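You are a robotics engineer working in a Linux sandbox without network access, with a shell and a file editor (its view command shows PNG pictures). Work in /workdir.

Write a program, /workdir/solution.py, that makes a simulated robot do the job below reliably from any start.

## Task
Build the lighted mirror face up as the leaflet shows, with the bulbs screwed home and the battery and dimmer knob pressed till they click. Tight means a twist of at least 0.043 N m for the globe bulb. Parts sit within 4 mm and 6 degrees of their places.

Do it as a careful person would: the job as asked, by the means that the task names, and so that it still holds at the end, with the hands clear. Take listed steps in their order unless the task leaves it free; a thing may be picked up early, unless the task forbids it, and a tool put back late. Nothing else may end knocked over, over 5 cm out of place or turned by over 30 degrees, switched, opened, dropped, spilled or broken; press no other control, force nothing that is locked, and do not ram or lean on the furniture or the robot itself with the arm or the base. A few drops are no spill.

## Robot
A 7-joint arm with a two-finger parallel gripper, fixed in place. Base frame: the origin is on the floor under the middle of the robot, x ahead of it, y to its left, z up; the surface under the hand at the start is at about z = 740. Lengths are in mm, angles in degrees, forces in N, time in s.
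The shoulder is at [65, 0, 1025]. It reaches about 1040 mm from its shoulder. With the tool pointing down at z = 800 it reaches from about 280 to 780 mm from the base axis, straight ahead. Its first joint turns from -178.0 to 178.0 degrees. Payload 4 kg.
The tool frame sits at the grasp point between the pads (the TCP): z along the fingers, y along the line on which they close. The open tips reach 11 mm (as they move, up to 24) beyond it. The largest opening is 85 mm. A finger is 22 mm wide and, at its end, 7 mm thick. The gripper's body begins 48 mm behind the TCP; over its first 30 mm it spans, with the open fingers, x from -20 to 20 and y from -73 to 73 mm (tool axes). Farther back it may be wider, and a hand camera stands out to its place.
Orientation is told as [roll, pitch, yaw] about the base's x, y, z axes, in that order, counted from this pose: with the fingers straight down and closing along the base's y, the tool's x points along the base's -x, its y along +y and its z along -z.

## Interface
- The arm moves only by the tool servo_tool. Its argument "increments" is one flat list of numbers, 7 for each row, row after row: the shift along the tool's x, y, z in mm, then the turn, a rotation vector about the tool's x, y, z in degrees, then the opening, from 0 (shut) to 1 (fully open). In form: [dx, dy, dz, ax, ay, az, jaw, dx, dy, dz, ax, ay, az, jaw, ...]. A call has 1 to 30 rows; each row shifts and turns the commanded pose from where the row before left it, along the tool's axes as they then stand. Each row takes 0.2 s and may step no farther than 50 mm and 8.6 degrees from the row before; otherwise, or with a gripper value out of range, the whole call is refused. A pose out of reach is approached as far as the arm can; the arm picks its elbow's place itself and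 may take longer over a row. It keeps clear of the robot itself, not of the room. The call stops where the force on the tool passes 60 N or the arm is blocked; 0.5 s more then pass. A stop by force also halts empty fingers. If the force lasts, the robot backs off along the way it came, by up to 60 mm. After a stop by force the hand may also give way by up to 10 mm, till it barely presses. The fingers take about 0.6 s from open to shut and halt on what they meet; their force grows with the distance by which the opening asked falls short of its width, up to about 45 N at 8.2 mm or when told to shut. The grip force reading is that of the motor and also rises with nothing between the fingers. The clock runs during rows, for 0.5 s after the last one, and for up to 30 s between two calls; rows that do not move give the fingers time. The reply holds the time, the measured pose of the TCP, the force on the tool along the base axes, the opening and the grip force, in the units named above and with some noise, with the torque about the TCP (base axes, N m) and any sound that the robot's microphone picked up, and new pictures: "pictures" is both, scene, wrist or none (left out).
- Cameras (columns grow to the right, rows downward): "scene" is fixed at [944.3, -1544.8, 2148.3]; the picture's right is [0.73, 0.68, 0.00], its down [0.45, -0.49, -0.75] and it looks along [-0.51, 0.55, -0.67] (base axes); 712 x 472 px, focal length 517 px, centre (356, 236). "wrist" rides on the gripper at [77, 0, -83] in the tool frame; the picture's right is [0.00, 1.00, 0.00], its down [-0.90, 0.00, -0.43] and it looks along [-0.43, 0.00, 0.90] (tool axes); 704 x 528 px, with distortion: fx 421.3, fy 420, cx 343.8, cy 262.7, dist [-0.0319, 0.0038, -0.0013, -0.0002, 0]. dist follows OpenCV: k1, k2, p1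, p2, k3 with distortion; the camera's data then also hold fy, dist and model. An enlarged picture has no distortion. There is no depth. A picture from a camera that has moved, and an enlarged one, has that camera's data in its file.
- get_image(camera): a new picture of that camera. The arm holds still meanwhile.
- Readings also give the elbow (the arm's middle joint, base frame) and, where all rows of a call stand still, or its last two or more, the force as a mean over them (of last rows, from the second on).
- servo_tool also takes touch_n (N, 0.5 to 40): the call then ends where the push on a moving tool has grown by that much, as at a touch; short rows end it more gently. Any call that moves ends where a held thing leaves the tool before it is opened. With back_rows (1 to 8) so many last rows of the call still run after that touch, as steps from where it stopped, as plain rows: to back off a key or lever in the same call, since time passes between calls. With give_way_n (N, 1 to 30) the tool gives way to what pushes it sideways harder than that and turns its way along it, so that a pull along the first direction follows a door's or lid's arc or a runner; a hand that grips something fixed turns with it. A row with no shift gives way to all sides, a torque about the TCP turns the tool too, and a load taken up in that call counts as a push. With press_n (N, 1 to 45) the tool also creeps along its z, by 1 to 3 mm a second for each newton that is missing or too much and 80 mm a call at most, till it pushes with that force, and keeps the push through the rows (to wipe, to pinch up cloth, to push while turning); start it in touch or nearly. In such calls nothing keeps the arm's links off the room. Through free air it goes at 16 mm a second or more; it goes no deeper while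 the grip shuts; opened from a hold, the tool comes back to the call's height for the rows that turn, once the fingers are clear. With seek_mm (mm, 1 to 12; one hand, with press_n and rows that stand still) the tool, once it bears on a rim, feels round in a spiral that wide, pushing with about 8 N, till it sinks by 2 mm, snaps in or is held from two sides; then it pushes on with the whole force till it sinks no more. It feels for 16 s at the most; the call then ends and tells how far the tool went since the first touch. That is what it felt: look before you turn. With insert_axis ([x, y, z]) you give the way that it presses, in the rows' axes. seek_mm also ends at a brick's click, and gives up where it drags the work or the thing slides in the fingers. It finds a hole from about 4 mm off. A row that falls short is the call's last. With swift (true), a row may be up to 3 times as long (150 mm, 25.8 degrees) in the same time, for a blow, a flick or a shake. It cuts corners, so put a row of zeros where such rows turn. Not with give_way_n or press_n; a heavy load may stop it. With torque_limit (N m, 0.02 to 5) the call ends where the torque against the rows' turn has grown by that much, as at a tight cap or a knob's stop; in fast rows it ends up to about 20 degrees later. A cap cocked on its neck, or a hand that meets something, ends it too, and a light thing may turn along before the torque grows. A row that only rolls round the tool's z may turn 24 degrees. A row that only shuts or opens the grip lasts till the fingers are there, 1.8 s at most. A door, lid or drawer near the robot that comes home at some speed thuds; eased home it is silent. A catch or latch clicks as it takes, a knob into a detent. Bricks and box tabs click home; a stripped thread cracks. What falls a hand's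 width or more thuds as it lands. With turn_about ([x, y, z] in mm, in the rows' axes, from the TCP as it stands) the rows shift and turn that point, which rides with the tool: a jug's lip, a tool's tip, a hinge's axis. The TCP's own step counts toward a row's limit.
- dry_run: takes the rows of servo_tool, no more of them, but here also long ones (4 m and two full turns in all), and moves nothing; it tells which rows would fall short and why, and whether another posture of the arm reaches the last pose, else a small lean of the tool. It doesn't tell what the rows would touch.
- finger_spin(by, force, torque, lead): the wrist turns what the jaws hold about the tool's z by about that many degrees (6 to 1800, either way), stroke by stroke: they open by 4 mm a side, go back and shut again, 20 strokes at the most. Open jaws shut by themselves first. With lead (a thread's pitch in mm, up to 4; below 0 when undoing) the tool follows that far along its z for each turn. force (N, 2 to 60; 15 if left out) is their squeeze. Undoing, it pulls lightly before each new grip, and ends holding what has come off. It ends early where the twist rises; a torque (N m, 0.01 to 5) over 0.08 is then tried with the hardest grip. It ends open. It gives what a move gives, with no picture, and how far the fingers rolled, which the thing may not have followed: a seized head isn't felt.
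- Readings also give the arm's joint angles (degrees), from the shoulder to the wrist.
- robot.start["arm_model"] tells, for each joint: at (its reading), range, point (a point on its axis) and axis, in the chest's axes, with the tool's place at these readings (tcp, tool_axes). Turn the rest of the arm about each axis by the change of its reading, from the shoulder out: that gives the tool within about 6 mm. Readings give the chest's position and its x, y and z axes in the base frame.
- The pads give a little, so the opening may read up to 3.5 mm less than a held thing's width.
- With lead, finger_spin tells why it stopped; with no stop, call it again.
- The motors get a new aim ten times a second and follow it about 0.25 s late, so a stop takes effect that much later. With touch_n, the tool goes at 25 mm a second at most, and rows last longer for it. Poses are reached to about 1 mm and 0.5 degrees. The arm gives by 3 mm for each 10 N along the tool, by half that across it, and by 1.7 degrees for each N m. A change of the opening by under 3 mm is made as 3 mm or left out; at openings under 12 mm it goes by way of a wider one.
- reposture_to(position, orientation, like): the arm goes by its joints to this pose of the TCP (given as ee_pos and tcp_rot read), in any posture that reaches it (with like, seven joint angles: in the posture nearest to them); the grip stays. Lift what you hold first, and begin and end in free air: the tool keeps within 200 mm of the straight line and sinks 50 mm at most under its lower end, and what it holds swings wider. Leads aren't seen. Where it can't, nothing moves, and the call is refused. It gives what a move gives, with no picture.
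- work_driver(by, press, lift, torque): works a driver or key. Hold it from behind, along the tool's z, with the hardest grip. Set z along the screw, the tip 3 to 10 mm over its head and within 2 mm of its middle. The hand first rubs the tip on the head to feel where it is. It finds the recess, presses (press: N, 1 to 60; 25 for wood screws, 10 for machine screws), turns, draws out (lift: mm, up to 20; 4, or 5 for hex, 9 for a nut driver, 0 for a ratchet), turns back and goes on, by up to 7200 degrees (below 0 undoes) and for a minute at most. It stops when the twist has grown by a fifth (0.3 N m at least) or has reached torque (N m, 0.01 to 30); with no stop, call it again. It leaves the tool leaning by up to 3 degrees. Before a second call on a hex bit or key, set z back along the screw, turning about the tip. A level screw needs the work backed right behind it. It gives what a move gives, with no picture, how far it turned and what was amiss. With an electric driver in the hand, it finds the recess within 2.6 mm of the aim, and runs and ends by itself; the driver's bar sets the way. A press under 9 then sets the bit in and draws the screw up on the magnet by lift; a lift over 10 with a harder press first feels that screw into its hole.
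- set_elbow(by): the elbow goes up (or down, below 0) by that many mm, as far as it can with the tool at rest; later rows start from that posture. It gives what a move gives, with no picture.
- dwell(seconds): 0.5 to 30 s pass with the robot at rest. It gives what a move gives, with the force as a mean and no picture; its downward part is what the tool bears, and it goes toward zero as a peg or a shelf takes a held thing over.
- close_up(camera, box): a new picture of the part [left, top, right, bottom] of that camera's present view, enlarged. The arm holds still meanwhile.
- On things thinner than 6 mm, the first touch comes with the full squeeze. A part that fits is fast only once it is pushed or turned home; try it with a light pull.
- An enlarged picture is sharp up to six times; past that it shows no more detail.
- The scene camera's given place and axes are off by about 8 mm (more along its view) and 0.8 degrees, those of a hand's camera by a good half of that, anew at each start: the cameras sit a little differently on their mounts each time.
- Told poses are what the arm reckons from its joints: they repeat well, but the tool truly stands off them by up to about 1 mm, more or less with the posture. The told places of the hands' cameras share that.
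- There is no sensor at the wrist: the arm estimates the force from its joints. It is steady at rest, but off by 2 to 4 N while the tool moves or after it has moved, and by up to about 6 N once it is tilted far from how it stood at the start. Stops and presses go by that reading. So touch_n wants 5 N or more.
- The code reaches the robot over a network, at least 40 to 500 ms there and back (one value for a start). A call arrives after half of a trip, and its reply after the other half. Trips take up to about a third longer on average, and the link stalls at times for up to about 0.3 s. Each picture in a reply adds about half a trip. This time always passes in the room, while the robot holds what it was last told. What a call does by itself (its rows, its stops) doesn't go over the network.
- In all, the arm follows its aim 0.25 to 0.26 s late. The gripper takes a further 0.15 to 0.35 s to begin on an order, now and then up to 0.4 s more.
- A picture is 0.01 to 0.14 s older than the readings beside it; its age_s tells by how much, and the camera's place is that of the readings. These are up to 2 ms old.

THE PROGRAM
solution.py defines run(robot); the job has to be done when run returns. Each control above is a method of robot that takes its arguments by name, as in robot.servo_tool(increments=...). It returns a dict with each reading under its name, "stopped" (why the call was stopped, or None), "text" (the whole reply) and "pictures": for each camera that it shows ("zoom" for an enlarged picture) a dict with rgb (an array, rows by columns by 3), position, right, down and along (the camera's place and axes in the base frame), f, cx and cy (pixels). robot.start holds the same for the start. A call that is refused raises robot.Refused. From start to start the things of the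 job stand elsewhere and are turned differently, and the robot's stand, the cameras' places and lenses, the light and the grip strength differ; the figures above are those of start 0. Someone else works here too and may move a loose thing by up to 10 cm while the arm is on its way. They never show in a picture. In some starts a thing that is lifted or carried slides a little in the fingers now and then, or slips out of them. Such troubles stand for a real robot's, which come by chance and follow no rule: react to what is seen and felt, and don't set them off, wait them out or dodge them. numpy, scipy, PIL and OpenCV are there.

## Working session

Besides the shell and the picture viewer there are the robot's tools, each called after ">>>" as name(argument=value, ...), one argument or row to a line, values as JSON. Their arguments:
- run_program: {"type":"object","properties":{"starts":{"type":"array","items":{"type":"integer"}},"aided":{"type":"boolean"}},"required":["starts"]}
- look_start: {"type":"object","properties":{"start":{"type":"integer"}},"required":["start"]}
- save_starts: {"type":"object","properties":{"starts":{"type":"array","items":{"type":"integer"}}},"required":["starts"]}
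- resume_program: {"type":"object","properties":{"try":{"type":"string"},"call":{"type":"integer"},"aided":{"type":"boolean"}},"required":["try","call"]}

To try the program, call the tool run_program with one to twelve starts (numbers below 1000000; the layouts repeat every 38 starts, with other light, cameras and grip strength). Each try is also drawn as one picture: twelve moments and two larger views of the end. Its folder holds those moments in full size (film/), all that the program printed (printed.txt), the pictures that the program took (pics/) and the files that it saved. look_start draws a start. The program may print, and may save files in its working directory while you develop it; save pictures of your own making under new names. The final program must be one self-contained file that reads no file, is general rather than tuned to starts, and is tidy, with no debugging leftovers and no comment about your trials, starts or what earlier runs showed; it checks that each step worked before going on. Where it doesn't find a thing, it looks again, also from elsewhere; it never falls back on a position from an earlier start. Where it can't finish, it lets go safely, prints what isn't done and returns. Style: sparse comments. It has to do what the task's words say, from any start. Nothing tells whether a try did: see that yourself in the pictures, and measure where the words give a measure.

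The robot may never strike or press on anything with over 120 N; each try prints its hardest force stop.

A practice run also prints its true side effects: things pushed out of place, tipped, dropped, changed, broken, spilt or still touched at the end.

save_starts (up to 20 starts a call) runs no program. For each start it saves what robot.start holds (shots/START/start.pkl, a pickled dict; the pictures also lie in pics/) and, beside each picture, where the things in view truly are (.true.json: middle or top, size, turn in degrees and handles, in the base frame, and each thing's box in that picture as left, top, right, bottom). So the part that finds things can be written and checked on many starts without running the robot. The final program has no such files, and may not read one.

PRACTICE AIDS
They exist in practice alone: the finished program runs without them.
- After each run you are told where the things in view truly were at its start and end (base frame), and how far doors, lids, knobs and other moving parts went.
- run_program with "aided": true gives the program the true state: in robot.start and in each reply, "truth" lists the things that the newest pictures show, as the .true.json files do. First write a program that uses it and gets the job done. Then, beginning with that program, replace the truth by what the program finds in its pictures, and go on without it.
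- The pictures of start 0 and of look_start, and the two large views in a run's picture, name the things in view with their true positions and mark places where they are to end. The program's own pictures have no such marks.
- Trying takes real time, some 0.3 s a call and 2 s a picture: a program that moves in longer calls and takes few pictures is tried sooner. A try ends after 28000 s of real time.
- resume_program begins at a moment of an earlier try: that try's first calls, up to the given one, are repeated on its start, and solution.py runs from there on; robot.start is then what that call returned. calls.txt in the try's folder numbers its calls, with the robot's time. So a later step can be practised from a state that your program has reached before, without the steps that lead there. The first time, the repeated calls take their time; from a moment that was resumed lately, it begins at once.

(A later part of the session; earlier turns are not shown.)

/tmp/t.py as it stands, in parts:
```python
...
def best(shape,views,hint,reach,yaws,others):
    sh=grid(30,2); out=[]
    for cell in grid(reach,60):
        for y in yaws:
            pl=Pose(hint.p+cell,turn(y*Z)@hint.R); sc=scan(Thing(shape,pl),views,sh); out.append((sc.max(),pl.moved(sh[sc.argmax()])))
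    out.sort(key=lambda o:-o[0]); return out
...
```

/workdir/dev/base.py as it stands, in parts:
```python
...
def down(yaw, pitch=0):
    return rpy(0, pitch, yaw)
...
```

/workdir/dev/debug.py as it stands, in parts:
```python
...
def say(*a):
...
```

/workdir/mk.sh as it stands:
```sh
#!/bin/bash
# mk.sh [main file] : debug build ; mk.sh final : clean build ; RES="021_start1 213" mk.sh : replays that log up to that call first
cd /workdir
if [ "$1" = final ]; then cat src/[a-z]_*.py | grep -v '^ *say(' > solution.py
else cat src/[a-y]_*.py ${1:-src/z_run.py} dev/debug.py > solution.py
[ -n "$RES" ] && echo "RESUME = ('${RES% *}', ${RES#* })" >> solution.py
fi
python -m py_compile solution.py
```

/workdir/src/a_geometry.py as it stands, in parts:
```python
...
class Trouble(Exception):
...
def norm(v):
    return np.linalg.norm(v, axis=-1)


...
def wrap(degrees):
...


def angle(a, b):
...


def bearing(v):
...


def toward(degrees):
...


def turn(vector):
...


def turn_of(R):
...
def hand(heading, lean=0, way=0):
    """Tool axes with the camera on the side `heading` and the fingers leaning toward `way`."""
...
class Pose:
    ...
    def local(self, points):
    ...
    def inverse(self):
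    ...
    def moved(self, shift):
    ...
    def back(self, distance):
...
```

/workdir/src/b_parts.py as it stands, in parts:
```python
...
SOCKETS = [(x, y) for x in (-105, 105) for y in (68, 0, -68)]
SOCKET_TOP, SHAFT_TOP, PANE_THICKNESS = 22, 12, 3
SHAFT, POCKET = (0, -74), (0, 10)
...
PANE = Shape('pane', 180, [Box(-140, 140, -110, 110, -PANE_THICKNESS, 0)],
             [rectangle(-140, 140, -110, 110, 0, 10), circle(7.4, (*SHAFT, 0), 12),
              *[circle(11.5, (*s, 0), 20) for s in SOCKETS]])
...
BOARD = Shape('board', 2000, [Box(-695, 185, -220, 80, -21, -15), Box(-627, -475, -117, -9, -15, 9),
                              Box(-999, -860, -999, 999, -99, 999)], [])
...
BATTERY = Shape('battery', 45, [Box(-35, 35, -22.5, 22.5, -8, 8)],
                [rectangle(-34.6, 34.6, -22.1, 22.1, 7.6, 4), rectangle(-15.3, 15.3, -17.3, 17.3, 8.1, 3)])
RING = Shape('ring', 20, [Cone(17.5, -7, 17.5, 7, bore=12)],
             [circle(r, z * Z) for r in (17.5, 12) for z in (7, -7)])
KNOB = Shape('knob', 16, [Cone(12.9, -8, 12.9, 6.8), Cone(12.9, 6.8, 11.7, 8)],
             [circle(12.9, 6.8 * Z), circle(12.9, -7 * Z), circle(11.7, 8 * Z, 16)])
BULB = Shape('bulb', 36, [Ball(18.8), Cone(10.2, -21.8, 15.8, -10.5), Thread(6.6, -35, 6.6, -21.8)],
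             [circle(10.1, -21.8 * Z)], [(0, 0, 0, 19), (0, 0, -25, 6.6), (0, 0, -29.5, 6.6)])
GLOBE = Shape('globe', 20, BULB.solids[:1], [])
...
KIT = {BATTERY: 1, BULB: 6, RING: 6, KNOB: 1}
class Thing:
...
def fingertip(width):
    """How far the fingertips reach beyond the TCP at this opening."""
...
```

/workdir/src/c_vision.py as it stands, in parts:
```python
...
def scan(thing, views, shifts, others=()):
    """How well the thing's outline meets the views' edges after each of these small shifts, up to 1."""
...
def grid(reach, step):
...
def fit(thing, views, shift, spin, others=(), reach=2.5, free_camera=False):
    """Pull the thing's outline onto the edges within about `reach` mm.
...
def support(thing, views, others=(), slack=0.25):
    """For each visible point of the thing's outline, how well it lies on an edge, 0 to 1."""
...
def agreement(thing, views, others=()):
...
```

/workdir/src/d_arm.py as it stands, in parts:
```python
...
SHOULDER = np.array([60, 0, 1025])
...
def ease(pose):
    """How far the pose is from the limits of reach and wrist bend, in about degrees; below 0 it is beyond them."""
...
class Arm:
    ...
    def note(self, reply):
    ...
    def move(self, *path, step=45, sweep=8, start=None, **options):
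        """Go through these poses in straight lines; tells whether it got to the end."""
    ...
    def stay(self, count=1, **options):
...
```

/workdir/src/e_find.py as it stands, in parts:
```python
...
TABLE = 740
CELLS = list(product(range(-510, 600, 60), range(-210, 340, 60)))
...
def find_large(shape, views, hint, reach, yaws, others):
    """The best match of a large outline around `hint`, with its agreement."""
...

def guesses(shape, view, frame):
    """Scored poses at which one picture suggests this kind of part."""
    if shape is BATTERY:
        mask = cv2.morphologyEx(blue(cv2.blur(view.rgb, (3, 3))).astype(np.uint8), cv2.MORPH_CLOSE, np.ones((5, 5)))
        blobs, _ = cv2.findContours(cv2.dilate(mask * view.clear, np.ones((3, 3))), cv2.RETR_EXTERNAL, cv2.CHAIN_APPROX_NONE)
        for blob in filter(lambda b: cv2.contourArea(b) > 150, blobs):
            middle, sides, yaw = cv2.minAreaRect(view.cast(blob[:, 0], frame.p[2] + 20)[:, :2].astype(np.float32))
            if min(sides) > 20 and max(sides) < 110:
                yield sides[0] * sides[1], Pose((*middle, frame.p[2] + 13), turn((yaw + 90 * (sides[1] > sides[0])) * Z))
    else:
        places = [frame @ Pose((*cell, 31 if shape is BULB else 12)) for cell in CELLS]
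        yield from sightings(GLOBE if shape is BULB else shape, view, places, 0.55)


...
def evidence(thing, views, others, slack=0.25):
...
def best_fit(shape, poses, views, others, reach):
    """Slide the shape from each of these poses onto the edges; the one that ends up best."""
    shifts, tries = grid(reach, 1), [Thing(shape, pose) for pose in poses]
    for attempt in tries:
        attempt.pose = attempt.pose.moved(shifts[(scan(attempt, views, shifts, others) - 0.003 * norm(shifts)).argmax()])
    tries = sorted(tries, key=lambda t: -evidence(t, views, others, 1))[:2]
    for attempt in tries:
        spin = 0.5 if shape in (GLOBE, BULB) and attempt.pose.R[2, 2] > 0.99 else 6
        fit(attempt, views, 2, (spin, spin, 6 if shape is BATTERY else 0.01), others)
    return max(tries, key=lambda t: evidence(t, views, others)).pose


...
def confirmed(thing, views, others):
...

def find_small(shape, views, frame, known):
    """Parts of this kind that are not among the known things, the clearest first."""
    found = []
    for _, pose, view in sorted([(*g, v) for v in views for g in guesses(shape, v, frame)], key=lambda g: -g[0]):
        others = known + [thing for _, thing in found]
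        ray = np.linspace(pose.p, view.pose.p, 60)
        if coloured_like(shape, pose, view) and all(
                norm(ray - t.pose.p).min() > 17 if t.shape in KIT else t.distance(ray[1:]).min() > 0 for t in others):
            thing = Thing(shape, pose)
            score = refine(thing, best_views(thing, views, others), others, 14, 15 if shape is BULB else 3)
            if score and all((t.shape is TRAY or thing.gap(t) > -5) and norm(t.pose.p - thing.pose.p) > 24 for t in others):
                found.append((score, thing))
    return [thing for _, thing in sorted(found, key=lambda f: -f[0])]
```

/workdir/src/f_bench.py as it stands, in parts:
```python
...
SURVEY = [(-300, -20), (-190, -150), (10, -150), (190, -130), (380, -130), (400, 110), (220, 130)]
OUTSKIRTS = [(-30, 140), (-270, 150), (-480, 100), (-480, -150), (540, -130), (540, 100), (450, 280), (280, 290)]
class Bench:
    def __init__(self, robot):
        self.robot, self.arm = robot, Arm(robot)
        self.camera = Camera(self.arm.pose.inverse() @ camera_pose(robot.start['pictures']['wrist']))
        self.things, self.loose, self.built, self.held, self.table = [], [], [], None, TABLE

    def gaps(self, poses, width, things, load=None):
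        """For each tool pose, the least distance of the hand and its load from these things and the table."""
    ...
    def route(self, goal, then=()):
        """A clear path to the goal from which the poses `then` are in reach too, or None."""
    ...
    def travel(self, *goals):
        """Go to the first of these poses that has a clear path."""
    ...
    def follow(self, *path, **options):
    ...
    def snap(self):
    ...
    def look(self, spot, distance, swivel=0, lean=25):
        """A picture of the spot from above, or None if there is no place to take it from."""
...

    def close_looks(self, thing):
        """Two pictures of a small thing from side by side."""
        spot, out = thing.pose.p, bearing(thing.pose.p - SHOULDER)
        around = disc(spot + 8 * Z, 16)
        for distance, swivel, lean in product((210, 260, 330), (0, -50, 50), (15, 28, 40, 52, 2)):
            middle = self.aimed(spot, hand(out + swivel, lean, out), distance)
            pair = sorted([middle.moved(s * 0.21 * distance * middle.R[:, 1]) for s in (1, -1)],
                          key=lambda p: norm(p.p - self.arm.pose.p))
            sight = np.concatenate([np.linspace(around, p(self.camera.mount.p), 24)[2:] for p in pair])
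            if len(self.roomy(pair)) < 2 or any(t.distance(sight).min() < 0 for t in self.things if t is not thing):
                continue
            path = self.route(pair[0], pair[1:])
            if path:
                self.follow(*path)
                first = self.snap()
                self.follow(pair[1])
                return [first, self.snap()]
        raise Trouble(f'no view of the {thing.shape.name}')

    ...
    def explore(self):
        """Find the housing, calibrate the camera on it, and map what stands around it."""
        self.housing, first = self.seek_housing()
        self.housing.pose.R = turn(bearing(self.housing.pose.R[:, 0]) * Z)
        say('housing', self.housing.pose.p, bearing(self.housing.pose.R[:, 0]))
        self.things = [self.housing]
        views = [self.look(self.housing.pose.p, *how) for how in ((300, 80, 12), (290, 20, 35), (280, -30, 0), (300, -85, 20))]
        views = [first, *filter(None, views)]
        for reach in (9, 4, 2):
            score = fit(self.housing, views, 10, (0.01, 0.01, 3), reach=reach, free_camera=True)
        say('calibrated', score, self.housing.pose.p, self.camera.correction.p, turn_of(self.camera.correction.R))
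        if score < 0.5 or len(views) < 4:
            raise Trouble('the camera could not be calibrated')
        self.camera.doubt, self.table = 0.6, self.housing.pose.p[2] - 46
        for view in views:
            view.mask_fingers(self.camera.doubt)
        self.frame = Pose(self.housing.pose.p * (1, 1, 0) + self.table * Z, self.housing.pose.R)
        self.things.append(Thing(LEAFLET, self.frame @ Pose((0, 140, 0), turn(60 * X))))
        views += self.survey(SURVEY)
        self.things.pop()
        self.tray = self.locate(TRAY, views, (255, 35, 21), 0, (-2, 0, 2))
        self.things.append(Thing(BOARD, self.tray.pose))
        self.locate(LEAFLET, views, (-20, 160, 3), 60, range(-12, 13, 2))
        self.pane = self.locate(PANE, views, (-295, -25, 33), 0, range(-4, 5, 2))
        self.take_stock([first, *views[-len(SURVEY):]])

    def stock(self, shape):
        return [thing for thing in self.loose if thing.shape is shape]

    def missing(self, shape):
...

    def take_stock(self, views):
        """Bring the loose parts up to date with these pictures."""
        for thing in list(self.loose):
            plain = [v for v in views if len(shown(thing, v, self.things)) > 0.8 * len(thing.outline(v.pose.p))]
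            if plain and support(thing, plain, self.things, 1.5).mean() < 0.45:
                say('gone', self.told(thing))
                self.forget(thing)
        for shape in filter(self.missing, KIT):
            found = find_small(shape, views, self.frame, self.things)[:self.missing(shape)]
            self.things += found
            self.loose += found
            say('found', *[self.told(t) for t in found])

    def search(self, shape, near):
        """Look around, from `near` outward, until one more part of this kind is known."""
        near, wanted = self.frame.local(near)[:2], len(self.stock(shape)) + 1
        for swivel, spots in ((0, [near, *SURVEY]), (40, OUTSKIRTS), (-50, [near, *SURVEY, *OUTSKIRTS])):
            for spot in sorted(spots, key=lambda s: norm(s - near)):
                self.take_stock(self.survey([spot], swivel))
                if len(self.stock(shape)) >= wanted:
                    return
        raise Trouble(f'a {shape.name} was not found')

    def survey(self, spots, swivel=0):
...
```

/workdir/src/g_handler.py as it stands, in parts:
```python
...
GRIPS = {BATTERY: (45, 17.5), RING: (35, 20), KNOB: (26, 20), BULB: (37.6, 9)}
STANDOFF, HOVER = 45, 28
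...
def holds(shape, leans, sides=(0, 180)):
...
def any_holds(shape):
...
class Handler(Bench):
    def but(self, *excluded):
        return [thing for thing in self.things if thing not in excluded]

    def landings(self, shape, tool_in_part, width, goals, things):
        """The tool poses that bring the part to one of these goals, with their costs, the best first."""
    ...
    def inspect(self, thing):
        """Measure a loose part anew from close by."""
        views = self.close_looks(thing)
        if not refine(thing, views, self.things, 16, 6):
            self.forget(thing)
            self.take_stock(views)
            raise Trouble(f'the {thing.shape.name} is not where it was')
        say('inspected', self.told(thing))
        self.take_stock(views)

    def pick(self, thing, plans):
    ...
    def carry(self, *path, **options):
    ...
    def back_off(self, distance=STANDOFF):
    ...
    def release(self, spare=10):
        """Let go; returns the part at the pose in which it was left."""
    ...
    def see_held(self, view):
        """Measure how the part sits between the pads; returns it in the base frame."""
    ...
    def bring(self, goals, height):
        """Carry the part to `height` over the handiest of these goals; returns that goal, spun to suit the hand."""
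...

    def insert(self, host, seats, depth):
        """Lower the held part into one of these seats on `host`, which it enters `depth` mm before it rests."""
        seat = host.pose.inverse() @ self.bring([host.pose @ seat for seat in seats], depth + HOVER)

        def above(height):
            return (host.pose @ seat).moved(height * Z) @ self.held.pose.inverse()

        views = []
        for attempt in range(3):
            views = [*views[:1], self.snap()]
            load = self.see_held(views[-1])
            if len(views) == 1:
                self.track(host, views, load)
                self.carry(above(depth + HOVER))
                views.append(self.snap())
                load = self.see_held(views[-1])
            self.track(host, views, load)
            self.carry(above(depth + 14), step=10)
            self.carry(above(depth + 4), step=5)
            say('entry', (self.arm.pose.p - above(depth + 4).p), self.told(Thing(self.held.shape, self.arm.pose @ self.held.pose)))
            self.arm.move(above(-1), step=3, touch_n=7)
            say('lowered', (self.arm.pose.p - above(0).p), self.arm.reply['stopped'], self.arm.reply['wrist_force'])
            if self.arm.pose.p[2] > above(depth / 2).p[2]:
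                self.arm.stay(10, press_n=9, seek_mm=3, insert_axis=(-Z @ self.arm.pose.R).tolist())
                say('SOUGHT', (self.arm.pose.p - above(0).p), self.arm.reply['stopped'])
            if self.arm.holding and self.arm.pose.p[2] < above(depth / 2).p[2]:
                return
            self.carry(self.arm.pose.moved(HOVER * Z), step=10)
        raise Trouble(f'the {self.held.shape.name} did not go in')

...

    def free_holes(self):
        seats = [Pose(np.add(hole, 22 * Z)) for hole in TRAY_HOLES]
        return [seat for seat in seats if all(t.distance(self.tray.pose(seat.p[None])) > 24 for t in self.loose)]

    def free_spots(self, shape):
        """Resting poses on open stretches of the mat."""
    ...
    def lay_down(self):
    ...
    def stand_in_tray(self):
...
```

```bash
cd /workdir; cp -r src /tmp/src_v1; python - <<'EOF'
import re
def sub(path, old, new):
    s=open(path).read(); assert s.count(old)==1,(path,old[:60],s.count(old)); open(path,'w').write(s.replace(old,new))
E='src/e_find.py'
sub(E,'''def guesses(shape, view, frame):
    """Scored poses at which one picture suggests this kind of part."""''','''def guesses(shape, view, frame, cells):
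    """Scored poses at which one picture suggests this kind of part, on a floor 6 mm above `frame` or on `frame` itself."""''')
sub(E,"for cell in CELLS]","for cell in cells]")
sub(E,'''def find_small(shape, views, frame, known):
    """Parts of this kind that are not among the known things, the clearest first."""
    found = []
    for _, pose, view in sorted([(*g, v) for v in views for g in guesses(shape, v, frame)], key=lambda g: -g[0]):''','''def find_small(shape, views, floors, known):
    """Parts of this kind that are not among the known things, the clearest first."""
    found, hints = [], [(*g, view) for view in views for floor in floors for g in guesses(shape, view, *floor)]
    for _, pose, view in sorted(hints, key=lambda hint: -hint[0]):''')
sub(E,'''    return max(tries, key=lambda t: evidence(t, views, others)).pose
''','''    best = max(tries, key=lambda t: evidence(t, views, others))
    if shape in (GLOBE, BULB):
        return best.pose
    level = Thing(shape, Pose(best.pose.p, turn(bearing(best.pose.R[:, 0]) * Z)))
    fit(level, views, 2, (0.01, 0.01, 2 if shape is BATTERY else 0.01), others)
    say('   level', shape.name, best.pose.p, angle(best.pose.R[:, 2], Z), evidence(best, views, others), evidence(level, views, others), len(support(best, views, others)))
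    return (level if evidence(level, views, others) > 0.85 * evidence(best, views, others) else best).pose
''')
F='src/f_bench.py'
sub(F,'''        self.things.append(Thing(BOARD, self.tray.pose))
''','''        self.things.append(Thing(BOARD, self.tray.pose))
''')
sub(F,'''        self.take_stock([first, *views[-len(SURVEY):]])
''','''        self.take_stock([first, *views[-len(SURVEY):]])
        for shape in KIT:
            while self.missing(shape) and self.search(shape, self.arm.pose.p, 1):
                pass
''')
sub(F,'''    def take_stock(self, views):
        """Bring the loose parts up to date with these pictures."""
''','''    def take_stock(self, views):
        """Bring the loose parts up to date with these pictures."""
        floors = [(self.frame, CELLS)]
        if self.dropped:
            floors += [(top.pose.moved(-6 * Z), grid(120, 60)[:, :2]) for top in (self.housing, self.pane)]
''')
sub(F,"find_small(shape, views, self.frame, self.things)","find_small(shape, views, floors, self.things)")
sub(F,'''    def search(self, shape, near):
        """Look around, from `near` outward, until one more part of this kind is known."""
        near, wanted = self.frame.local(near)[:2], len(self.stock(shape)) + 1
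        for swivel, spots in ((0, [near, *SURVEY]), (40, OUTSKIRTS), (-50, [near, *SURVEY, *OUTSKIRTS])):
            for spot in sorted(spots, key=lambda s: norm(s - near)):
                self.take_stock(self.survey([spot], swivel))
                if len(self.stock(shape)) >= wanted:
                    return
        raise Trouble(f'a {shape.name} was not found')
''','''    def search(self, shape, near, rounds):
        """Look around, from `near` outward, until one more part of this kind is known; tells whether it is."""
        near, wanted, views = self.frame.local(near)[:2], len(self.stock(shape)) + 1, []
        for swivel in (25, -45, 70)[:rounds]:
            for spot in sorted([near, near + (0, 50), *SURVEY, *OUTSKIRTS], key=lambda s: norm(s - near)):
                views = views[-1:] + self.survey([spot], swivel)
                self.take_stock(views)
                if len(self.stock(shape)) >= wanted:
                    return True
        return False

    def track(self, host, views, load=None):
        """Follow a small shift of the housing or tray; tells whether it was seen."""
        others, shifts = [*self.but(host), *filter(None, [load])], grid(5, 0.5)
        seen = Thing(host.shape, host.pose)
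        seen.pose = seen.pose.moved(shifts[scan(seen, views, shifts, others).argmax()])
        score = fit(seen, views, (1, 1, 0.01), (0.01, 0.01, 0.2), others, reach=1.2)
        say('track', host.shape.name, score, seen.pose.p - host.pose.p, self.told(seen))
        if score > 0.4:
            self.displace(host, seen.pose)
        return score > 0.4

    def displace(self, host, pose):
        change = pose @ host.pose.inverse()
        for thing in [host, *self.built * (host is self.housing)]:
            thing.pose = change @ thing.pose

    def overviews(self, thing, distance):
        looks = [self.look(thing.pose((x, -30, 0)), distance, swivel) for x, swivel in ((35, -20), (-35, 20))]
        if not any(looks):
            raise Trouble(f'no view of the {thing.shape.name}')
        return list(filter(None, looks))

    def refind(self, host):
        """Measure the housing or tray from above, wherever it has got to."""
        views = self.overviews(host, 360)
        if not self.track(host, views):
            top = self.pane if host is self.housing and self.pane in self.built else host
            seen, score = find_large(top.shape, views, top.pose, 120, range(-30, 31, 3), [])
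            if score > 0.4:
                self.displace(host, Pose((*seen.pose.p[:2], host.pose.p[2]), turn(bearing(seen.pose.R[:, 0]) * Z)))
            if not self.track(host, self.overviews(host, 300)):
                raise Trouble(f'the {host.shape.name} was not found again')
''')
sub(F,'''        self.things, self.loose, self.built, self.held, self.table = [], [], [], None, TABLE
''','''        self.things, self.loose, self.built, self.held = [], [], [], None
        self.table, self.dropped = TABLE, False

    def but(self, *excluded):
        return [thing for thing in self.things if thing not in excluded]
''')
sub(F,"        self.things = [self.housing]\n","        self.things, self.loose = [self.housing], []\n")
G='src/g_handler.py'
sub(G,'''    def but(self, *excluded):
        return [thing for thing in self.things if thing not in excluded]

''','')
s=open(G).read()
a=s.index("    def insert(self, host"); b=s.index("    def free_holes")
s=s[:a]+'''    def insert(self, host, seats, depth):
        """Lower the held part into one of these seats on `host`, which it enters `depth` mm before it rests."""
        def above(height):
            return (host.pose @ seat).moved(height * Z) @ self.held.pose.inverse()

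        for _ in range(3):
            seat = host.pose.inverse() @ self.bring([host.pose @ seat for seat in seats], depth + HOVER)
            views = [self.snap()]
            self.track(host, views, self.see_held(views[0]))
            self.carry(above(depth + HOVER))
            views.append(self.snap())
            if not self.track(host, views, self.see_held(views[1])):
                self.refind(host)
                continue
            self.carry(above(depth + 14), step=10)
            self.carry(above(depth + 4), step=5)
            say('entry', (self.arm.pose.p - above(depth + 4).p))
            self.arm.move(above(-1), step=3, touch_n=7)
            say('lowered', (self.arm.pose.p - above(0).p), bool(self.arm.reply['stopped']), self.arm.reply['wrist_force'])
            if self.arm.holding and self.arm.pose.p[2] > above(depth / 2).p[2]:
                self.arm.stay(10, press_n=9, seek_mm=3, insert_axis=(-Z @ self.arm.pose.R).tolist())
                say('SOUGHT', (self.arm.pose.p - above(0).p), self.arm.reply['stopped'])
            if self.arm.holding and self.arm.pose.p[2] < above(depth / 2).p[2]:
                return
            self.carry(self.arm.pose.moved(HOVER * Z), step=10)
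        raise Trouble(f'the {self.held.shape.name} did not go in')

'''+s[b:]
open(G,'w').write(s)
EOF
cat > src/h_builder.py <<'EOF'


# ---------------------------------------------------------------- building the mirror

TORQUE, PITCH = 0.08, 2.8


class Seat:
    """A part's place: the height of its origin when home, when merely put in, and as it first meets the housing."""

    def __init__(self, shape, at, home, rest, entry, leans):
        self.shape, self.leans, self.travel, self.depth = shape, leans, rest - home, entry - rest
        self.home, self.rest = Pose((*at, home)), Pose((*at, rest))
        self.part = Thing(shape, None)


def flat(yaw, dip):
    """Tool axes in the pane's frame: the pads above and below it, the fingers along y turned by `yaw` and dipped."""
    along = toward(90 - yaw)
    return turn(-dip * X) @ np.c_[np.cross(-Z, along), -Z, along]


def at_edge(x, yaw, dip, above, depth=0):
    """A tool pose at the pane's lower front edge."""
    R = flat(yaw, dip)
    return Pose((x, -110, -PANE_THICKNESS) + R @ (0, -above, depth), R)


def tipped(pose, y, degrees):
    """The pane's pose with its front raised about the line across its underside at y."""
    pivot = Pose((0, y, -PANE_THICKNESS))
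    return pose @ pivot @ Pose(R=turn(-degrees * X)) @ pivot.inverse()


def stroke(centre, heading, lean, sweep):
    """Leaning tool poses that turn a globe clockwise about the vertical."""
    return [Pose(centre - (sweep - a) * PITCH / 360 * Z, hand(heading + a, lean, heading + a)).back(GRIPS[BULB][1])
            for a in np.linspace(sweep, -sweep, 13)]


class Builder(Handler):
    def fetch(self, shape, ways, goals):
        """Pick up the part of this kind that is easiest to bring to the goals."""
        if not self.stock(shape) and not self.search(shape, self.arm.pose.p, 3):
            raise Trouble(f'a {shape.name} was not found')
        for _ in range(4):
            parts = sorted(self.stock(shape), key=lambda t: norm(t.pose.p - SHOULDER))
            for thing in parts:
                plans = self.plans(thing, ways, goals)
                if plans:
                    return self.pick(thing, plans)
            if not any(self.shift(thing) for thing in parts):
                break
        raise Trouble(f'no way to take a {shape.name}')

    def shift(self, thing):
        """Move a part to where it is easier to take, a bulb into the tray if it can; tells whether there was a way."""
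        say('shift', self.told(thing))
        if thing.shape is BULB:
            holes = [self.tray.pose @ hole for hole in self.free_holes()]
            plans = self.plans(thing, holds(BULB, (20, 32, 44), sides=(180,)), holes)
            if plans:
                self.pick(thing, plans)
                return self.stand_in_tray()
        plans = self.plans(thing, any_holds(thing.shape), self.free_spots(thing.shape))
        if plans:
            self.pick(thing, plans)
            return self.lay_down()

    def height_in(self, seat, views):
        """How far above its home these pictures show a part in the seat, or None if they show none."""
        home, others = self.housing.pose @ seat.home, self.but(self.housing, self.pane, seat.part)
        tries = [Thing(seat.shape, home.moved(z * Z)) for z in np.arange(0, seat.travel + 2, 1.5)]
        seen = max(tries, key=lambda t: evidence(t, views, others, 0.6))
        fit(seen, views, (0.7, 0.7, 1.5), 0.5, others, reach=2)
        off, score = home.local(seen.pose.p), confirmed(seen, views, others)
        say('in seat', self.told(seen), score, agreement(seen, views, others), off)
        if score and norm(off[:2]) < 3 and abs(off[2] - seat.travel / 2) < seat.travel / 2 + 3:
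            return off[2]

    def measure(self, seat, nearby=True):
        """The part's height above its home, from where the hand is or else from closer looks; None if it isn't there."""
        height = self.height_in(seat, [self.snap()]) if nearby else None
        if height is None:
            views = self.close_looks(Thing(seat.shape, self.housing.pose @ seat.rest.moved(8 * Z)), seat.part)
            if not self.track(self.housing, views):
                self.refind(self.housing)
                views = self.close_looks(Thing(seat.shape, self.housing.pose @ seat.rest.moved(8 * Z)), seat.part)
            height = self.height_in(seat, views)
        self.things, self.built = self.but(seat.part), [thing for thing in self.built if thing is not seat.part]
        if height is not None:
            self.count_in(seat, height)
        return height

    def count_in(self, seat, height):
        seat.part.pose = self.housing.pose @ seat.home.moved(height * Z)
        self.things.append(seat.part)
        self.built.append(seat.part)

    def install(self, seat):
        shape = seat.shape
        height = self.measure(seat, False) if seat.part in self.things or self.missing(shape) else None
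        if height is None:
            self.fetch(shape, holds(shape, seat.leans), [self.housing.pose @ seat.rest])
            self.arm.clicks = 0
            self.insert(self.housing, [seat.rest], seat.depth)
            self.release()
            self.count_in(seat, seat.travel)
            height = self.measure(seat)
        if height is not None and shape is not RING:
            self.screw_home(seat.part) if shape is BULB else self.press_home(seat.part)
            height = self.measure(seat)
        if height is None:
            self.dropped = True
            raise Trouble(f'the {shape.name} is not in its place')
        if height > 2.5:
            raise Trouble(f'the {shape.name} is not home')

    def press_home(self, part):
        """Push on the part with shut fingers until it has clicked."""
        top, out = part.pose(8 * Z), bearing(part.pose.p - SHOULDER)
        tools = [Pose(top, hand(out + swivel, lean, out)).back(fingertip(0)) for lean in (0, 8, 16) for swivel in (0, 40, -40)]
        tool = next((tool for tool in tools if ease(tool.moved(15 * Z)) > 6), tools[-1])
        self.arm.grip(0)
        self.travel(tool.moved(15 * Z))
        self.arm.move(tool.moved(-5 * Z), step=3, touch_n=6)
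        say('touched', self.arm.pose.p - tool.p)
        for force in (25, 36, 45, 45):
            self.arm.stay(10, press_n=force, insert_axis=(-Z @ self.arm.pose.R).tolist())
            say('pressed', force, self.arm.pose.p - tool.p, self.arm.reply['wrist_force'])
            if self.arm.clicks:
                break
        self.arm.move(self.arm.pose.moved(60 * Z), step=15)
        self.arm.grip(70)
        if not self.arm.clicks:
            raise Trouble(f'the {part.shape.name} did not click')

    def screw_home(self, bulb):
        centre, others = bulb.pose.p, self.but(bulb)
        out, self.arm.jaw = bearing(centre - SHOULDER), GRIPS[BULB][0] + 12
        upright = Pose(centre + GRIPS[BULB][1] * Z, hand(out))
        path = ease(upright.back(32)) > 2 and self.route(upright.back(32), [upright])
        if path:
            self.follow(*path)
            self.follow(upright, step=8, touch_n=10)
            return self.spin()
        for lean, sweep, swivel in product((14, 22, 30, 38), (45, 35), (0, 15, -15)):
            poses = stroke(centre, out + swivel, lean, sweep)
            lowest = [pose.moved(-8 * Z) for pose in poses]
            if min(map(ease, [poses[0].back(32), *poses, *lowest])) > 3 and self.gaps(lowest, self.arm.jaw, others).min() > 2:
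                path = self.route(poses[0].back(32), poses[::3])
                if path:
                    say('wind', lean, sweep, swivel)
                    self.follow(*path)
                    self.follow(poses[0], step=8, touch_n=10)
                    return self.wind(centre, out + swivel, lean, sweep)
        raise Trouble('no way to turn the bulb')

    def spin(self):
        for _ in range(5):
            reply = self.arm.note(self.robot.finger_spin(by=400, force=15, torque=TORQUE, lead=PITCH))
            say('spin', reply['stopped'], [line for line in reply['text'].split('\n') if 'rolled' in line], self.arm.pose.p, self.arm.width)
            if reply['stopped']:
                break
        self.back_off()
        if 'twist' not in (reply['stopped'] or ''):
            raise Trouble('the bulb did not come tight')

    def wind(self, centre, heading, lean, sweep):
        """Screw in a bulb that the hand can only reach leaning, until two strokes in a row meet its resistance."""
        width, lowest, turned, stops = GRIPS[BULB][0], self.housing.pose.p[2] + 43, 0, 0
        while stops < 2 and turned < 4.5 * 360:
            level = max(centre[2] - turned * PITCH / 360, lowest)
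            poses = stroke(np.r_[centre[:2], level], heading, lean, sweep)
            if turned:
                self.follow(*[pose for pose in poses[::-1] if wrap(bearing(pose.R[:, 1]) - bearing(self.arm.pose.R[:, 1])) > 3], poses[0])
            self.arm.grip(width - 3.5)
            say('   grip', self.arm.width, self.arm.reply['gripper_force'], self.arm.pose.p - poses[0].p)
            free = self.arm.move(*poses[1:], start=poses[0], sweep=8.5, torque_limit=0.25)
            swept = wrap(bearing(poses[0].R[:, 1]) - bearing(self.arm.pose.R[:, 1]))
            say('   stroke', free, swept, turned, self.arm.reply['moment'], self.arm.reply['wrist_force'])
            turned, stops = turned + max(swept, 20), (not free) * (1 + stops * (swept < 45))
            self.arm.grip(width + 12)
        self.back_off()

    def pane_moves(self, x, yaw):
        """The tool's poses to pinch the pane, lift it, hang it on the far sockets and let its front down."""
        pane, grip, seat = self.pane.pose, at_edge(x, yaw, 0, 1.5), self.housing.pose.moved(PANE_THICKNESS * Z)
        pinch = pane @ at_edge(x, yaw, 27, 9)
        lifted = tipped(pane, 72 if pane.p[2] > seat.p[2] - 5 else 49, 11) @ grip
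        hung = tipped(seat.moved(SOCKET_TOP * Z), 68, 8) @ grip
        raised = Pose(lifted.p * (1, 1, 0) + (hung.p[2] + 25) * Z, turn((bearing(pane.R[:, 0]) - bearing(seat.R[:, 0])) * Z) @ hung.R)
        lowering = [seat.moved(z * Z) @ at_edge(x, yaw, dip, 11, depth)
                    for z, dip, depth in ((22, 27, 0), (14, 35, -12), (-3, 35, -14), (-3, 35, -60))]
        return [pinch.back(STANDOFF).moved(70 * Z), pinch.back(STANDOFF), pinch], [lifted, raised], hung, lowering

    def pane_plans(self, *ignored):
        found, things = [], self.but(self.pane, self.housing, *ignored)
        for x, yaw in product((-30, -55, -5, 20), (15, 22, 30, 38, 45, 8)):
            pinch, lift, hung, lowering = self.pane_moves(x, yaw)
            room = min(ease(pose) for pose in [*pinch, *lift, hung, *lowering])
            gap = min(self.gaps([*pinch, *lowering], 22, things).min(), self.gaps([*lift, hung], 3, things).min())
            if room > 0 and gap > 1:
                found.append((abs(x + 30) / 20 + abs(yaw - 15) / 10 - min(room, 12) / 2 - min(gap, 6), x, yaw))
        return [plan[1:] for plan in sorted(found)]

    def clear_way(self):
        """Move the parts that the pane would shut in or that lie where the hand must pass."""
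        seated = Thing(PANE, self.housing.pose.moved(PANE_THICKNESS * Z))
        for thing in list(self.loose):
            if thing in self.loose and thing.gap(seated) < 40:
                ways, spots = any_holds(thing.shape), self.free_spots(thing.shape)
                if thing.gap(seated) < 3 or not self.plans(thing, ways, spots, [*self.but(self.pane), seated]):
                    self.shift(thing)
        for _ in range(4):
            if self.pane_plans():
                return
            nearest = sorted(self.loose, key=lambda t: min(norm(t.pose.p - p.pose((-50, -160, 0))) for p in (seated, self.pane)))
            if not any(self.shift(thing) for thing in sorted(nearest[:4], key=lambda t: not self.pane_plans(t))):
                break
        raise Trouble('no way to bring the pane')

    def see_pane(self):
        """Measure the pane from above; tells whether it is down on the housing."""
        views = self.overviews(self.pane, 290)
        score = fit(self.pane, views, (4, 4, 10), 2, self.but(self.housing), reach=5)
        if score < 0.45:
            views = self.overviews(self.pane, 380)
            levels = (self.table + 33, *self.housing.pose.p[2] + PANE_THICKNESS + np.array([0, SOCKET_TOP]))
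            hints = [Pose((*self.pane.pose.p[:2], z), self.housing.pose.R) for z in levels]
            seen, score = max((find_large(PANE, views, hint, 120, range(-24, 25, 3), []) for hint in hints), key=lambda f: f[1])
            if score < 0.4:
                raise Trouble('the pane was not found again')
            self.pane.pose = seen.pose
        off = self.housing.pose.local(self.pane.pose.p) - PANE_THICKNESS * Z
        say('pane', self.told(self.pane), score, off)
        if norm(off) < 60:
            self.track(self.housing, views)
            off = self.housing.pose.local(self.pane.pose.p) - PANE_THICKNESS * Z
        return norm(off) < 3.5 and angle(self.pane.pose.R[:, 2], Z) < 2.5

    def fit_pane(self):
        if norm(self.pane.pose.p - self.housing.pose.p) > 60:
            self.clear_way()
        if not self.see_pane():
            self.hang_pane()
            if not self.see_pane():
                raise Trouble('the pane is not down on the housing')
        self.pane.pose = Pose((*self.pane.pose.p[:2], self.housing.pose.p[2] + PANE_THICKNESS), self.housing.pose.R)
        self.built.append(self.pane)

    def hang_pane(self):
        self.arm.jaw = 22
        for x, yaw in self.pane_plans():
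            pinch, lift, hung, lowering = self.pane_moves(x, yaw)
            path = self.route(pinch[0], [*pinch[1:], *lift, hung, *lowering])
            if path:
                break
        else:
            raise Trouble('no way to take the pane')
        say('pane plan', x, yaw)
        self.follow(*path)
        self.follow(pinch[1], step=30)
        seen = Thing(PANE, self.pane.pose)
        score = fit(seen, [self.snap()], 1, 0.3, self.but(self.pane), reach=2)
        say('pane edge', score, seen.pose.p - self.pane.pose.p)
        self.follow(pinch[2], step=10, touch_n=10)
        self.arm.grip(0)
        try:
            self.follow(lift[0], step=3, sweep=1.5, start=pinch[2])
            self.follow(lift[1], step=8, sweep=2, start=lift[0])
            say('lifted', self.arm.width, self.arm.reply['joint angles'], self.arm.pose.p - lift[1].p, self.arm.reply['wrist_force'])
            if not self.arm.holding:
                raise Trouble('the pane was not gripped')
            self.follow(hung.moved(20 * Z), step=20)
            self.follow(hung.moved(6 * Z), step=6)
            self.follow(hung.moved(-7 * Z), step=3)
        except Trouble:
            self.abandon_pane(x, yaw)
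            raise
        bent = norm(turn_of(self.arm.pose.R @ hung.R.T))
        say('probe', bent, turn_of(self.arm.pose.R @ hung.R.T) @ self.housing.pose.R, self.arm.pose.p - hung.moved(-7 * Z).p)
        missed = bent > 0.75
        last = hung.moved((0 if missed else -14) * Z)
        self.follow(last, step=3, start=hung.moved(-7 * Z))
        self.arm.jaw = 22
        if missed:
            lowering = [lowering[0], lowering[0].back(60)]
        self.pane.pose = self.housing.pose.moved((PANE_THICKNESS + SOCKET_TOP * missed) * Z)
        self.follow(*lowering[:-1], step=3, sweep=3, start=last)
        self.follow(lowering[-1], step=10, start=lowering[-2])
        self.follow(self.arm.pose.moved(100 * Z))
        self.arm.jaw = 85

    def abandon_pane(self, x, yaw):
        """Set the pane down where it is, if it is still held, and draw the hand away."""
        if self.arm.holding:
            self.arm.move(self.arm.pose.moved(-90 * Z), step=4, touch_n=8)
        self.pane.pose = Pose((self.arm.pose @ at_edge(x, yaw, 0, 1.5).inverse()).p, self.housing.pose.R)
        self.arm.grip(22)
        self.back_off(60)

    def recover(self):
        """After a mishap: raise the hand, put down what it holds, and look for what it has lost."""
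        self.arm.move(self.arm.pose.moved(30 * Z), step=15)
        if self.held and self.arm.holding:
            shape, tool = self.held.shape, self.held.pose.inverse()
            holes = [self.tray.pose @ hole for hole in self.free_holes() if shape is BULB]
            self.stand_in_tray() if self.landings(shape, tool, self.arm.width, holes, self.things) else self.lay_down()
        elif self.held:
            lost, self.held, self.dropped = self.held, None, True
            self.arm.jaw = 85
            self.search(lost.shape, self.arm.pose(lost.pose.p), 1)

    def persist(self, step, *arguments):
        """Do a step, trying again after each mishap; returns what kept it from being done, or None."""
        trouble = None
        for _ in range(8):
            try:
                if trouble:
                    self.recover()
                return step(*arguments)
            except (Trouble, self.robot.Refused) as mishap:
                say('TROUBLE', step.__name__, mishap)
                trouble = mishap
        return trouble

    def steps(self):
        yield 'finding the kit', self.explore
        yield 'the battery', self.install, Seat(BATTERY, POCKET, -10, 2, 8, (0, 12))
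        yield 'the pane', self.fit_pane
        sockets = sorted(SOCKETS, key=lambda s: -norm(self.housing.pose((*s, 0)) - SHOULDER))
        for number, socket in enumerate(sockets, 1):
            yield f'ring {number}', self.install, Seat(RING, socket, 10, 10, 29, (0, 12, 24))
        for number, socket in enumerate(sockets, 1):
            yield f'bulb {number}', self.install, Seat(BULB, socket, 43, 52, 57, (0, 15, 28))
        yield 'the knob', self.install, Seat(KNOB, SHAFT, 11, 13, 20, (0, 12, 24))

    def withdraw(self):
        if self.held and self.arm.holding:
            self.persist(self.recover)
        if self.held and self.arm.holding:
            self.arm.move(self.arm.pose.moved(-300 * Z), step=5, touch_n=6)
            self.release()
        self.arm.move(self.arm.pose.back(40), self.arm.pose.back(40).moved(60 * Z), step=20)
EOF
cat > src/z_run.py <<'EOF'


def run(robot):
    builder = Builder(robot)
    for name, *step in builder.steps():
        say('=====', name, builder.arm.reply['clock'])
        trouble = builder.persist(*step)
        if trouble:
            print(f'Not done: {name} and all that follows it in the leaflet ({trouble}).')
            break
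    else:
        print('The mirror is built.')
    builder.withdraw()
EOF
python - <<'EOF'
def sub(path, old, new):
    s=open(path).read(); assert s.count(old)==1,(path,old[:60],s.count(old)); open(path,'w').write(s.replace(old,new))
F='/workdir/src/f_bench.py'
sub(F,'''    def close_looks(self, thing):
        """Two pictures of a small thing from side by side."""
        spot, out = thing.pose.p, bearing(thing.pose.p - SHOULDER)''','''    def close_looks(self, spot, thing):
        """Two pictures, from side by side, of a small thing at this spot."""
        out = bearing(spot - SHOULDER)''')
sub('/workdir/src/g_handler.py','self.close_looks(thing)','self.close_looks(thing.pose.p, thing)')
s=open('/workdir/src/h_builder.py').read().replace("self.close_looks(Thing(seat.shape, self.housing.pose @ seat.rest.moved(8 * Z)), seat.part)","self.close_looks(self.housing.pose(seat.rest.p + 12 * Z), seat.part)")
open('/workdir/src/h_builder.py','w').write(s)
EOF
./mk.sh
```

```text
(no output)
```

>>> run_program(
  starts=[1,24],
  aided=true,
)

```text
start 1: the program ran to its end; ended at 753 s after 594 calls; force stops 1, the hardest at 60 N; side effects: none; picture: runs/024_start1/film.png
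truly, at the start (base frame, mm): mirror housing middle [330.0, 471.0, 777.0], turned -45.0 degrees; mirror pane middle [103.0, 662.0, 771.0], turned -45.0 degrees; trim ring middle [423.0, 283.0, 753.0], turned -57.0 degrees; trim ring middle [406.0, 211.0, 753.0], turned -158.0 degrees; trim ring middle [497.0, 202.0, 753.0], turned 126.0 degrees; trim ring middle [142.0, 411.0, 753.0], turned 89.0 degrees; trim ring middle [582.0, 187.0, 753.0], turned -147.0 degrees; trim ring middle [459.0, 146.0, 753.0], turned -45.0 degrees; battery pack middle [197.0, 337.0, 754.0], turned -131.0 degrees; globe bulb middle [358.0, 161.0, 757.0], turned 135.0 degrees; globe bulb middle [510.0, 291.0, 775.0], turned -45.0 degrees; globe bulb middle [510.0, 113.0, 762.0], turned -105.0 degrees; globe bulb middle [595.0, 469.0, 756.0], turned -171.0 degrees; globe bulb middle [559.0, 340.0, 775.0], turned -45.0 degrees; globe bulb middle [609.0, 291.0, 775.0], turned -45.0 degrees; black dimmer knob middle [273.0, 294.0, 754.0], turned -179.0 degrees
truly, at the end (base frame, mm): mirror housing middle [332.0, 472.0, 777.0], turned -45.0 degrees; mirror pane middle [332.0, 473.0, 787.0], turned -45.0 degrees; trim ring middle [405.0, 398.0, 796.0], turned -60.0 degrees; trim ring middle [210.0, 500.0, 796.0], turned 161.0 degrees; trim ring middle [453.0, 445.0, 796.0], turned -134.0 degrees; trim ring middle [357.0, 350.0, 796.0], turned 31.0 degrees; trim ring middle [261.0, 549.0, 809.0], turned 8.0 degrees; globe bulb middle [559.0, 241.0, 775.0], turned 77.0 degrees; globe bulb middle [510.0, 290.0, 775.0], turned 101.0 degrees; globe bulb middle [509.0, 390.0, 775.0], turned 161.0 degrees; globe bulb middle [595.0, 469.0, 756.0], turned -171.0 degrees; globe bulb middle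 [559.0, 340.0, 775.0], turned -45.0 degrees; globe bulb middle [609.0, 291.0, 775.0], turned -45.0 degrees; black dimmer knob middle [273.0, 294.0, 754.0], turned -179.0 degrees; project board middle [305.0, 446.0, 755.0], turned -45.0 degrees; mirror leaflet middle [466.0, 694.0, 873.0], turned -39.0 degrees
Not done: bulb 1 and all that follows it in the leaflet (the housing was not found again).

start 24: the program ran to its end; ended at 1396 s after 632 calls; force stops 1, the hardest at 61 N; side effects: none; picture: runs/024_start24/film.png
truly, at the start (base frame, mm): mirror housing middle [388.0, 630.0, 777.0], turned -46.0 degrees; mirror pane middle [164.0, 823.0, 771.0], turned -46.0 degrees; trim ring middle [690.0, 351.0, 753.0], turned -72.0 degrees; trim ring middle [488.0, 416.0, 753.0], turned 148.0 degrees; trim ring middle [537.0, 338.0, 753.0], turned 54.0 degrees; trim ring middle [328.0, 457.0, 753.0], turned 170.0 degrees; trim ring middle [466.0, 352.0, 753.0], turned -46.0 degrees; trim ring middle [532.0, 255.0, 753.0], turned -168.0 degrees; battery pack middle [272.0, 526.0, 754.0], turned 74.0 degrees; globe bulb middle [465.0, 485.0, 762.0], turned 99.0 degrees; globe bulb middle [566.0, 447.0, 775.0], turned -46.0 degrees; globe bulb middle [615.0, 397.0, 775.0], turned -46.0 degrees; globe bulb middle [749.0, 570.0, 756.0], turned -69.0 degrees; globe bulb middle [616.0, 496.0, 775.0], turned -46.0 degrees; globe bulb middle [611.0, 326.0, 762.0], turned 27.0 degrees; black dimmer knob middle [180.0, 597.0, 754.0], turned -87.0 degrees
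truly, at the end (base frame, mm): mirror housing middle [393.0, 634.0, 777.0], turned -45.0 degrees; mirror pane middle [393.0, 634.0, 787.0], turned -45.0 degrees; trim ring middle [419.0, 511.0, 796.0], turned 49.0 degrees; trim ring middle [467.0, 559.0, 796.0], turned 149.0 degrees; trim ring middle [271.0, 659.0, 796.0], turned -125.0 degrees; trim ring middle [366.0, 756.0, 796.0], turned 139.0 degrees; trim ring middle [318.0, 707.0, 796.0], turned -60.0 degrees; trim ring middle [515.0, 608.0, 796.0], turned -1.0 degrees; globe bulb middle [466.0, 486.0, 762.0], turned 99.0 degrees; globe bulb middle [516.0, 608.0, 821.0], turned 19.0 degrees; globe bulb middle [319.0, 708.0, 821.0], turned 124.0 degrees; globe bulb middle [468.0, 560.0, 821.0], turned 148.0 degrees; globe bulb middle [271.0, 660.0, 821.0], turned 0.0 degrees; globe bulb middle [367.0, 756.0, 821.0], turned -157.0 degrees; black dimmer knob middle [181.0, 598.0, 754.0], turned -87.0 degrees; project board middle [364.0, 606.0, 755.0], turned -46.0 degrees
Not done: bulb 6 and all that follows it in the leaflet (no way to take a bulb).
```

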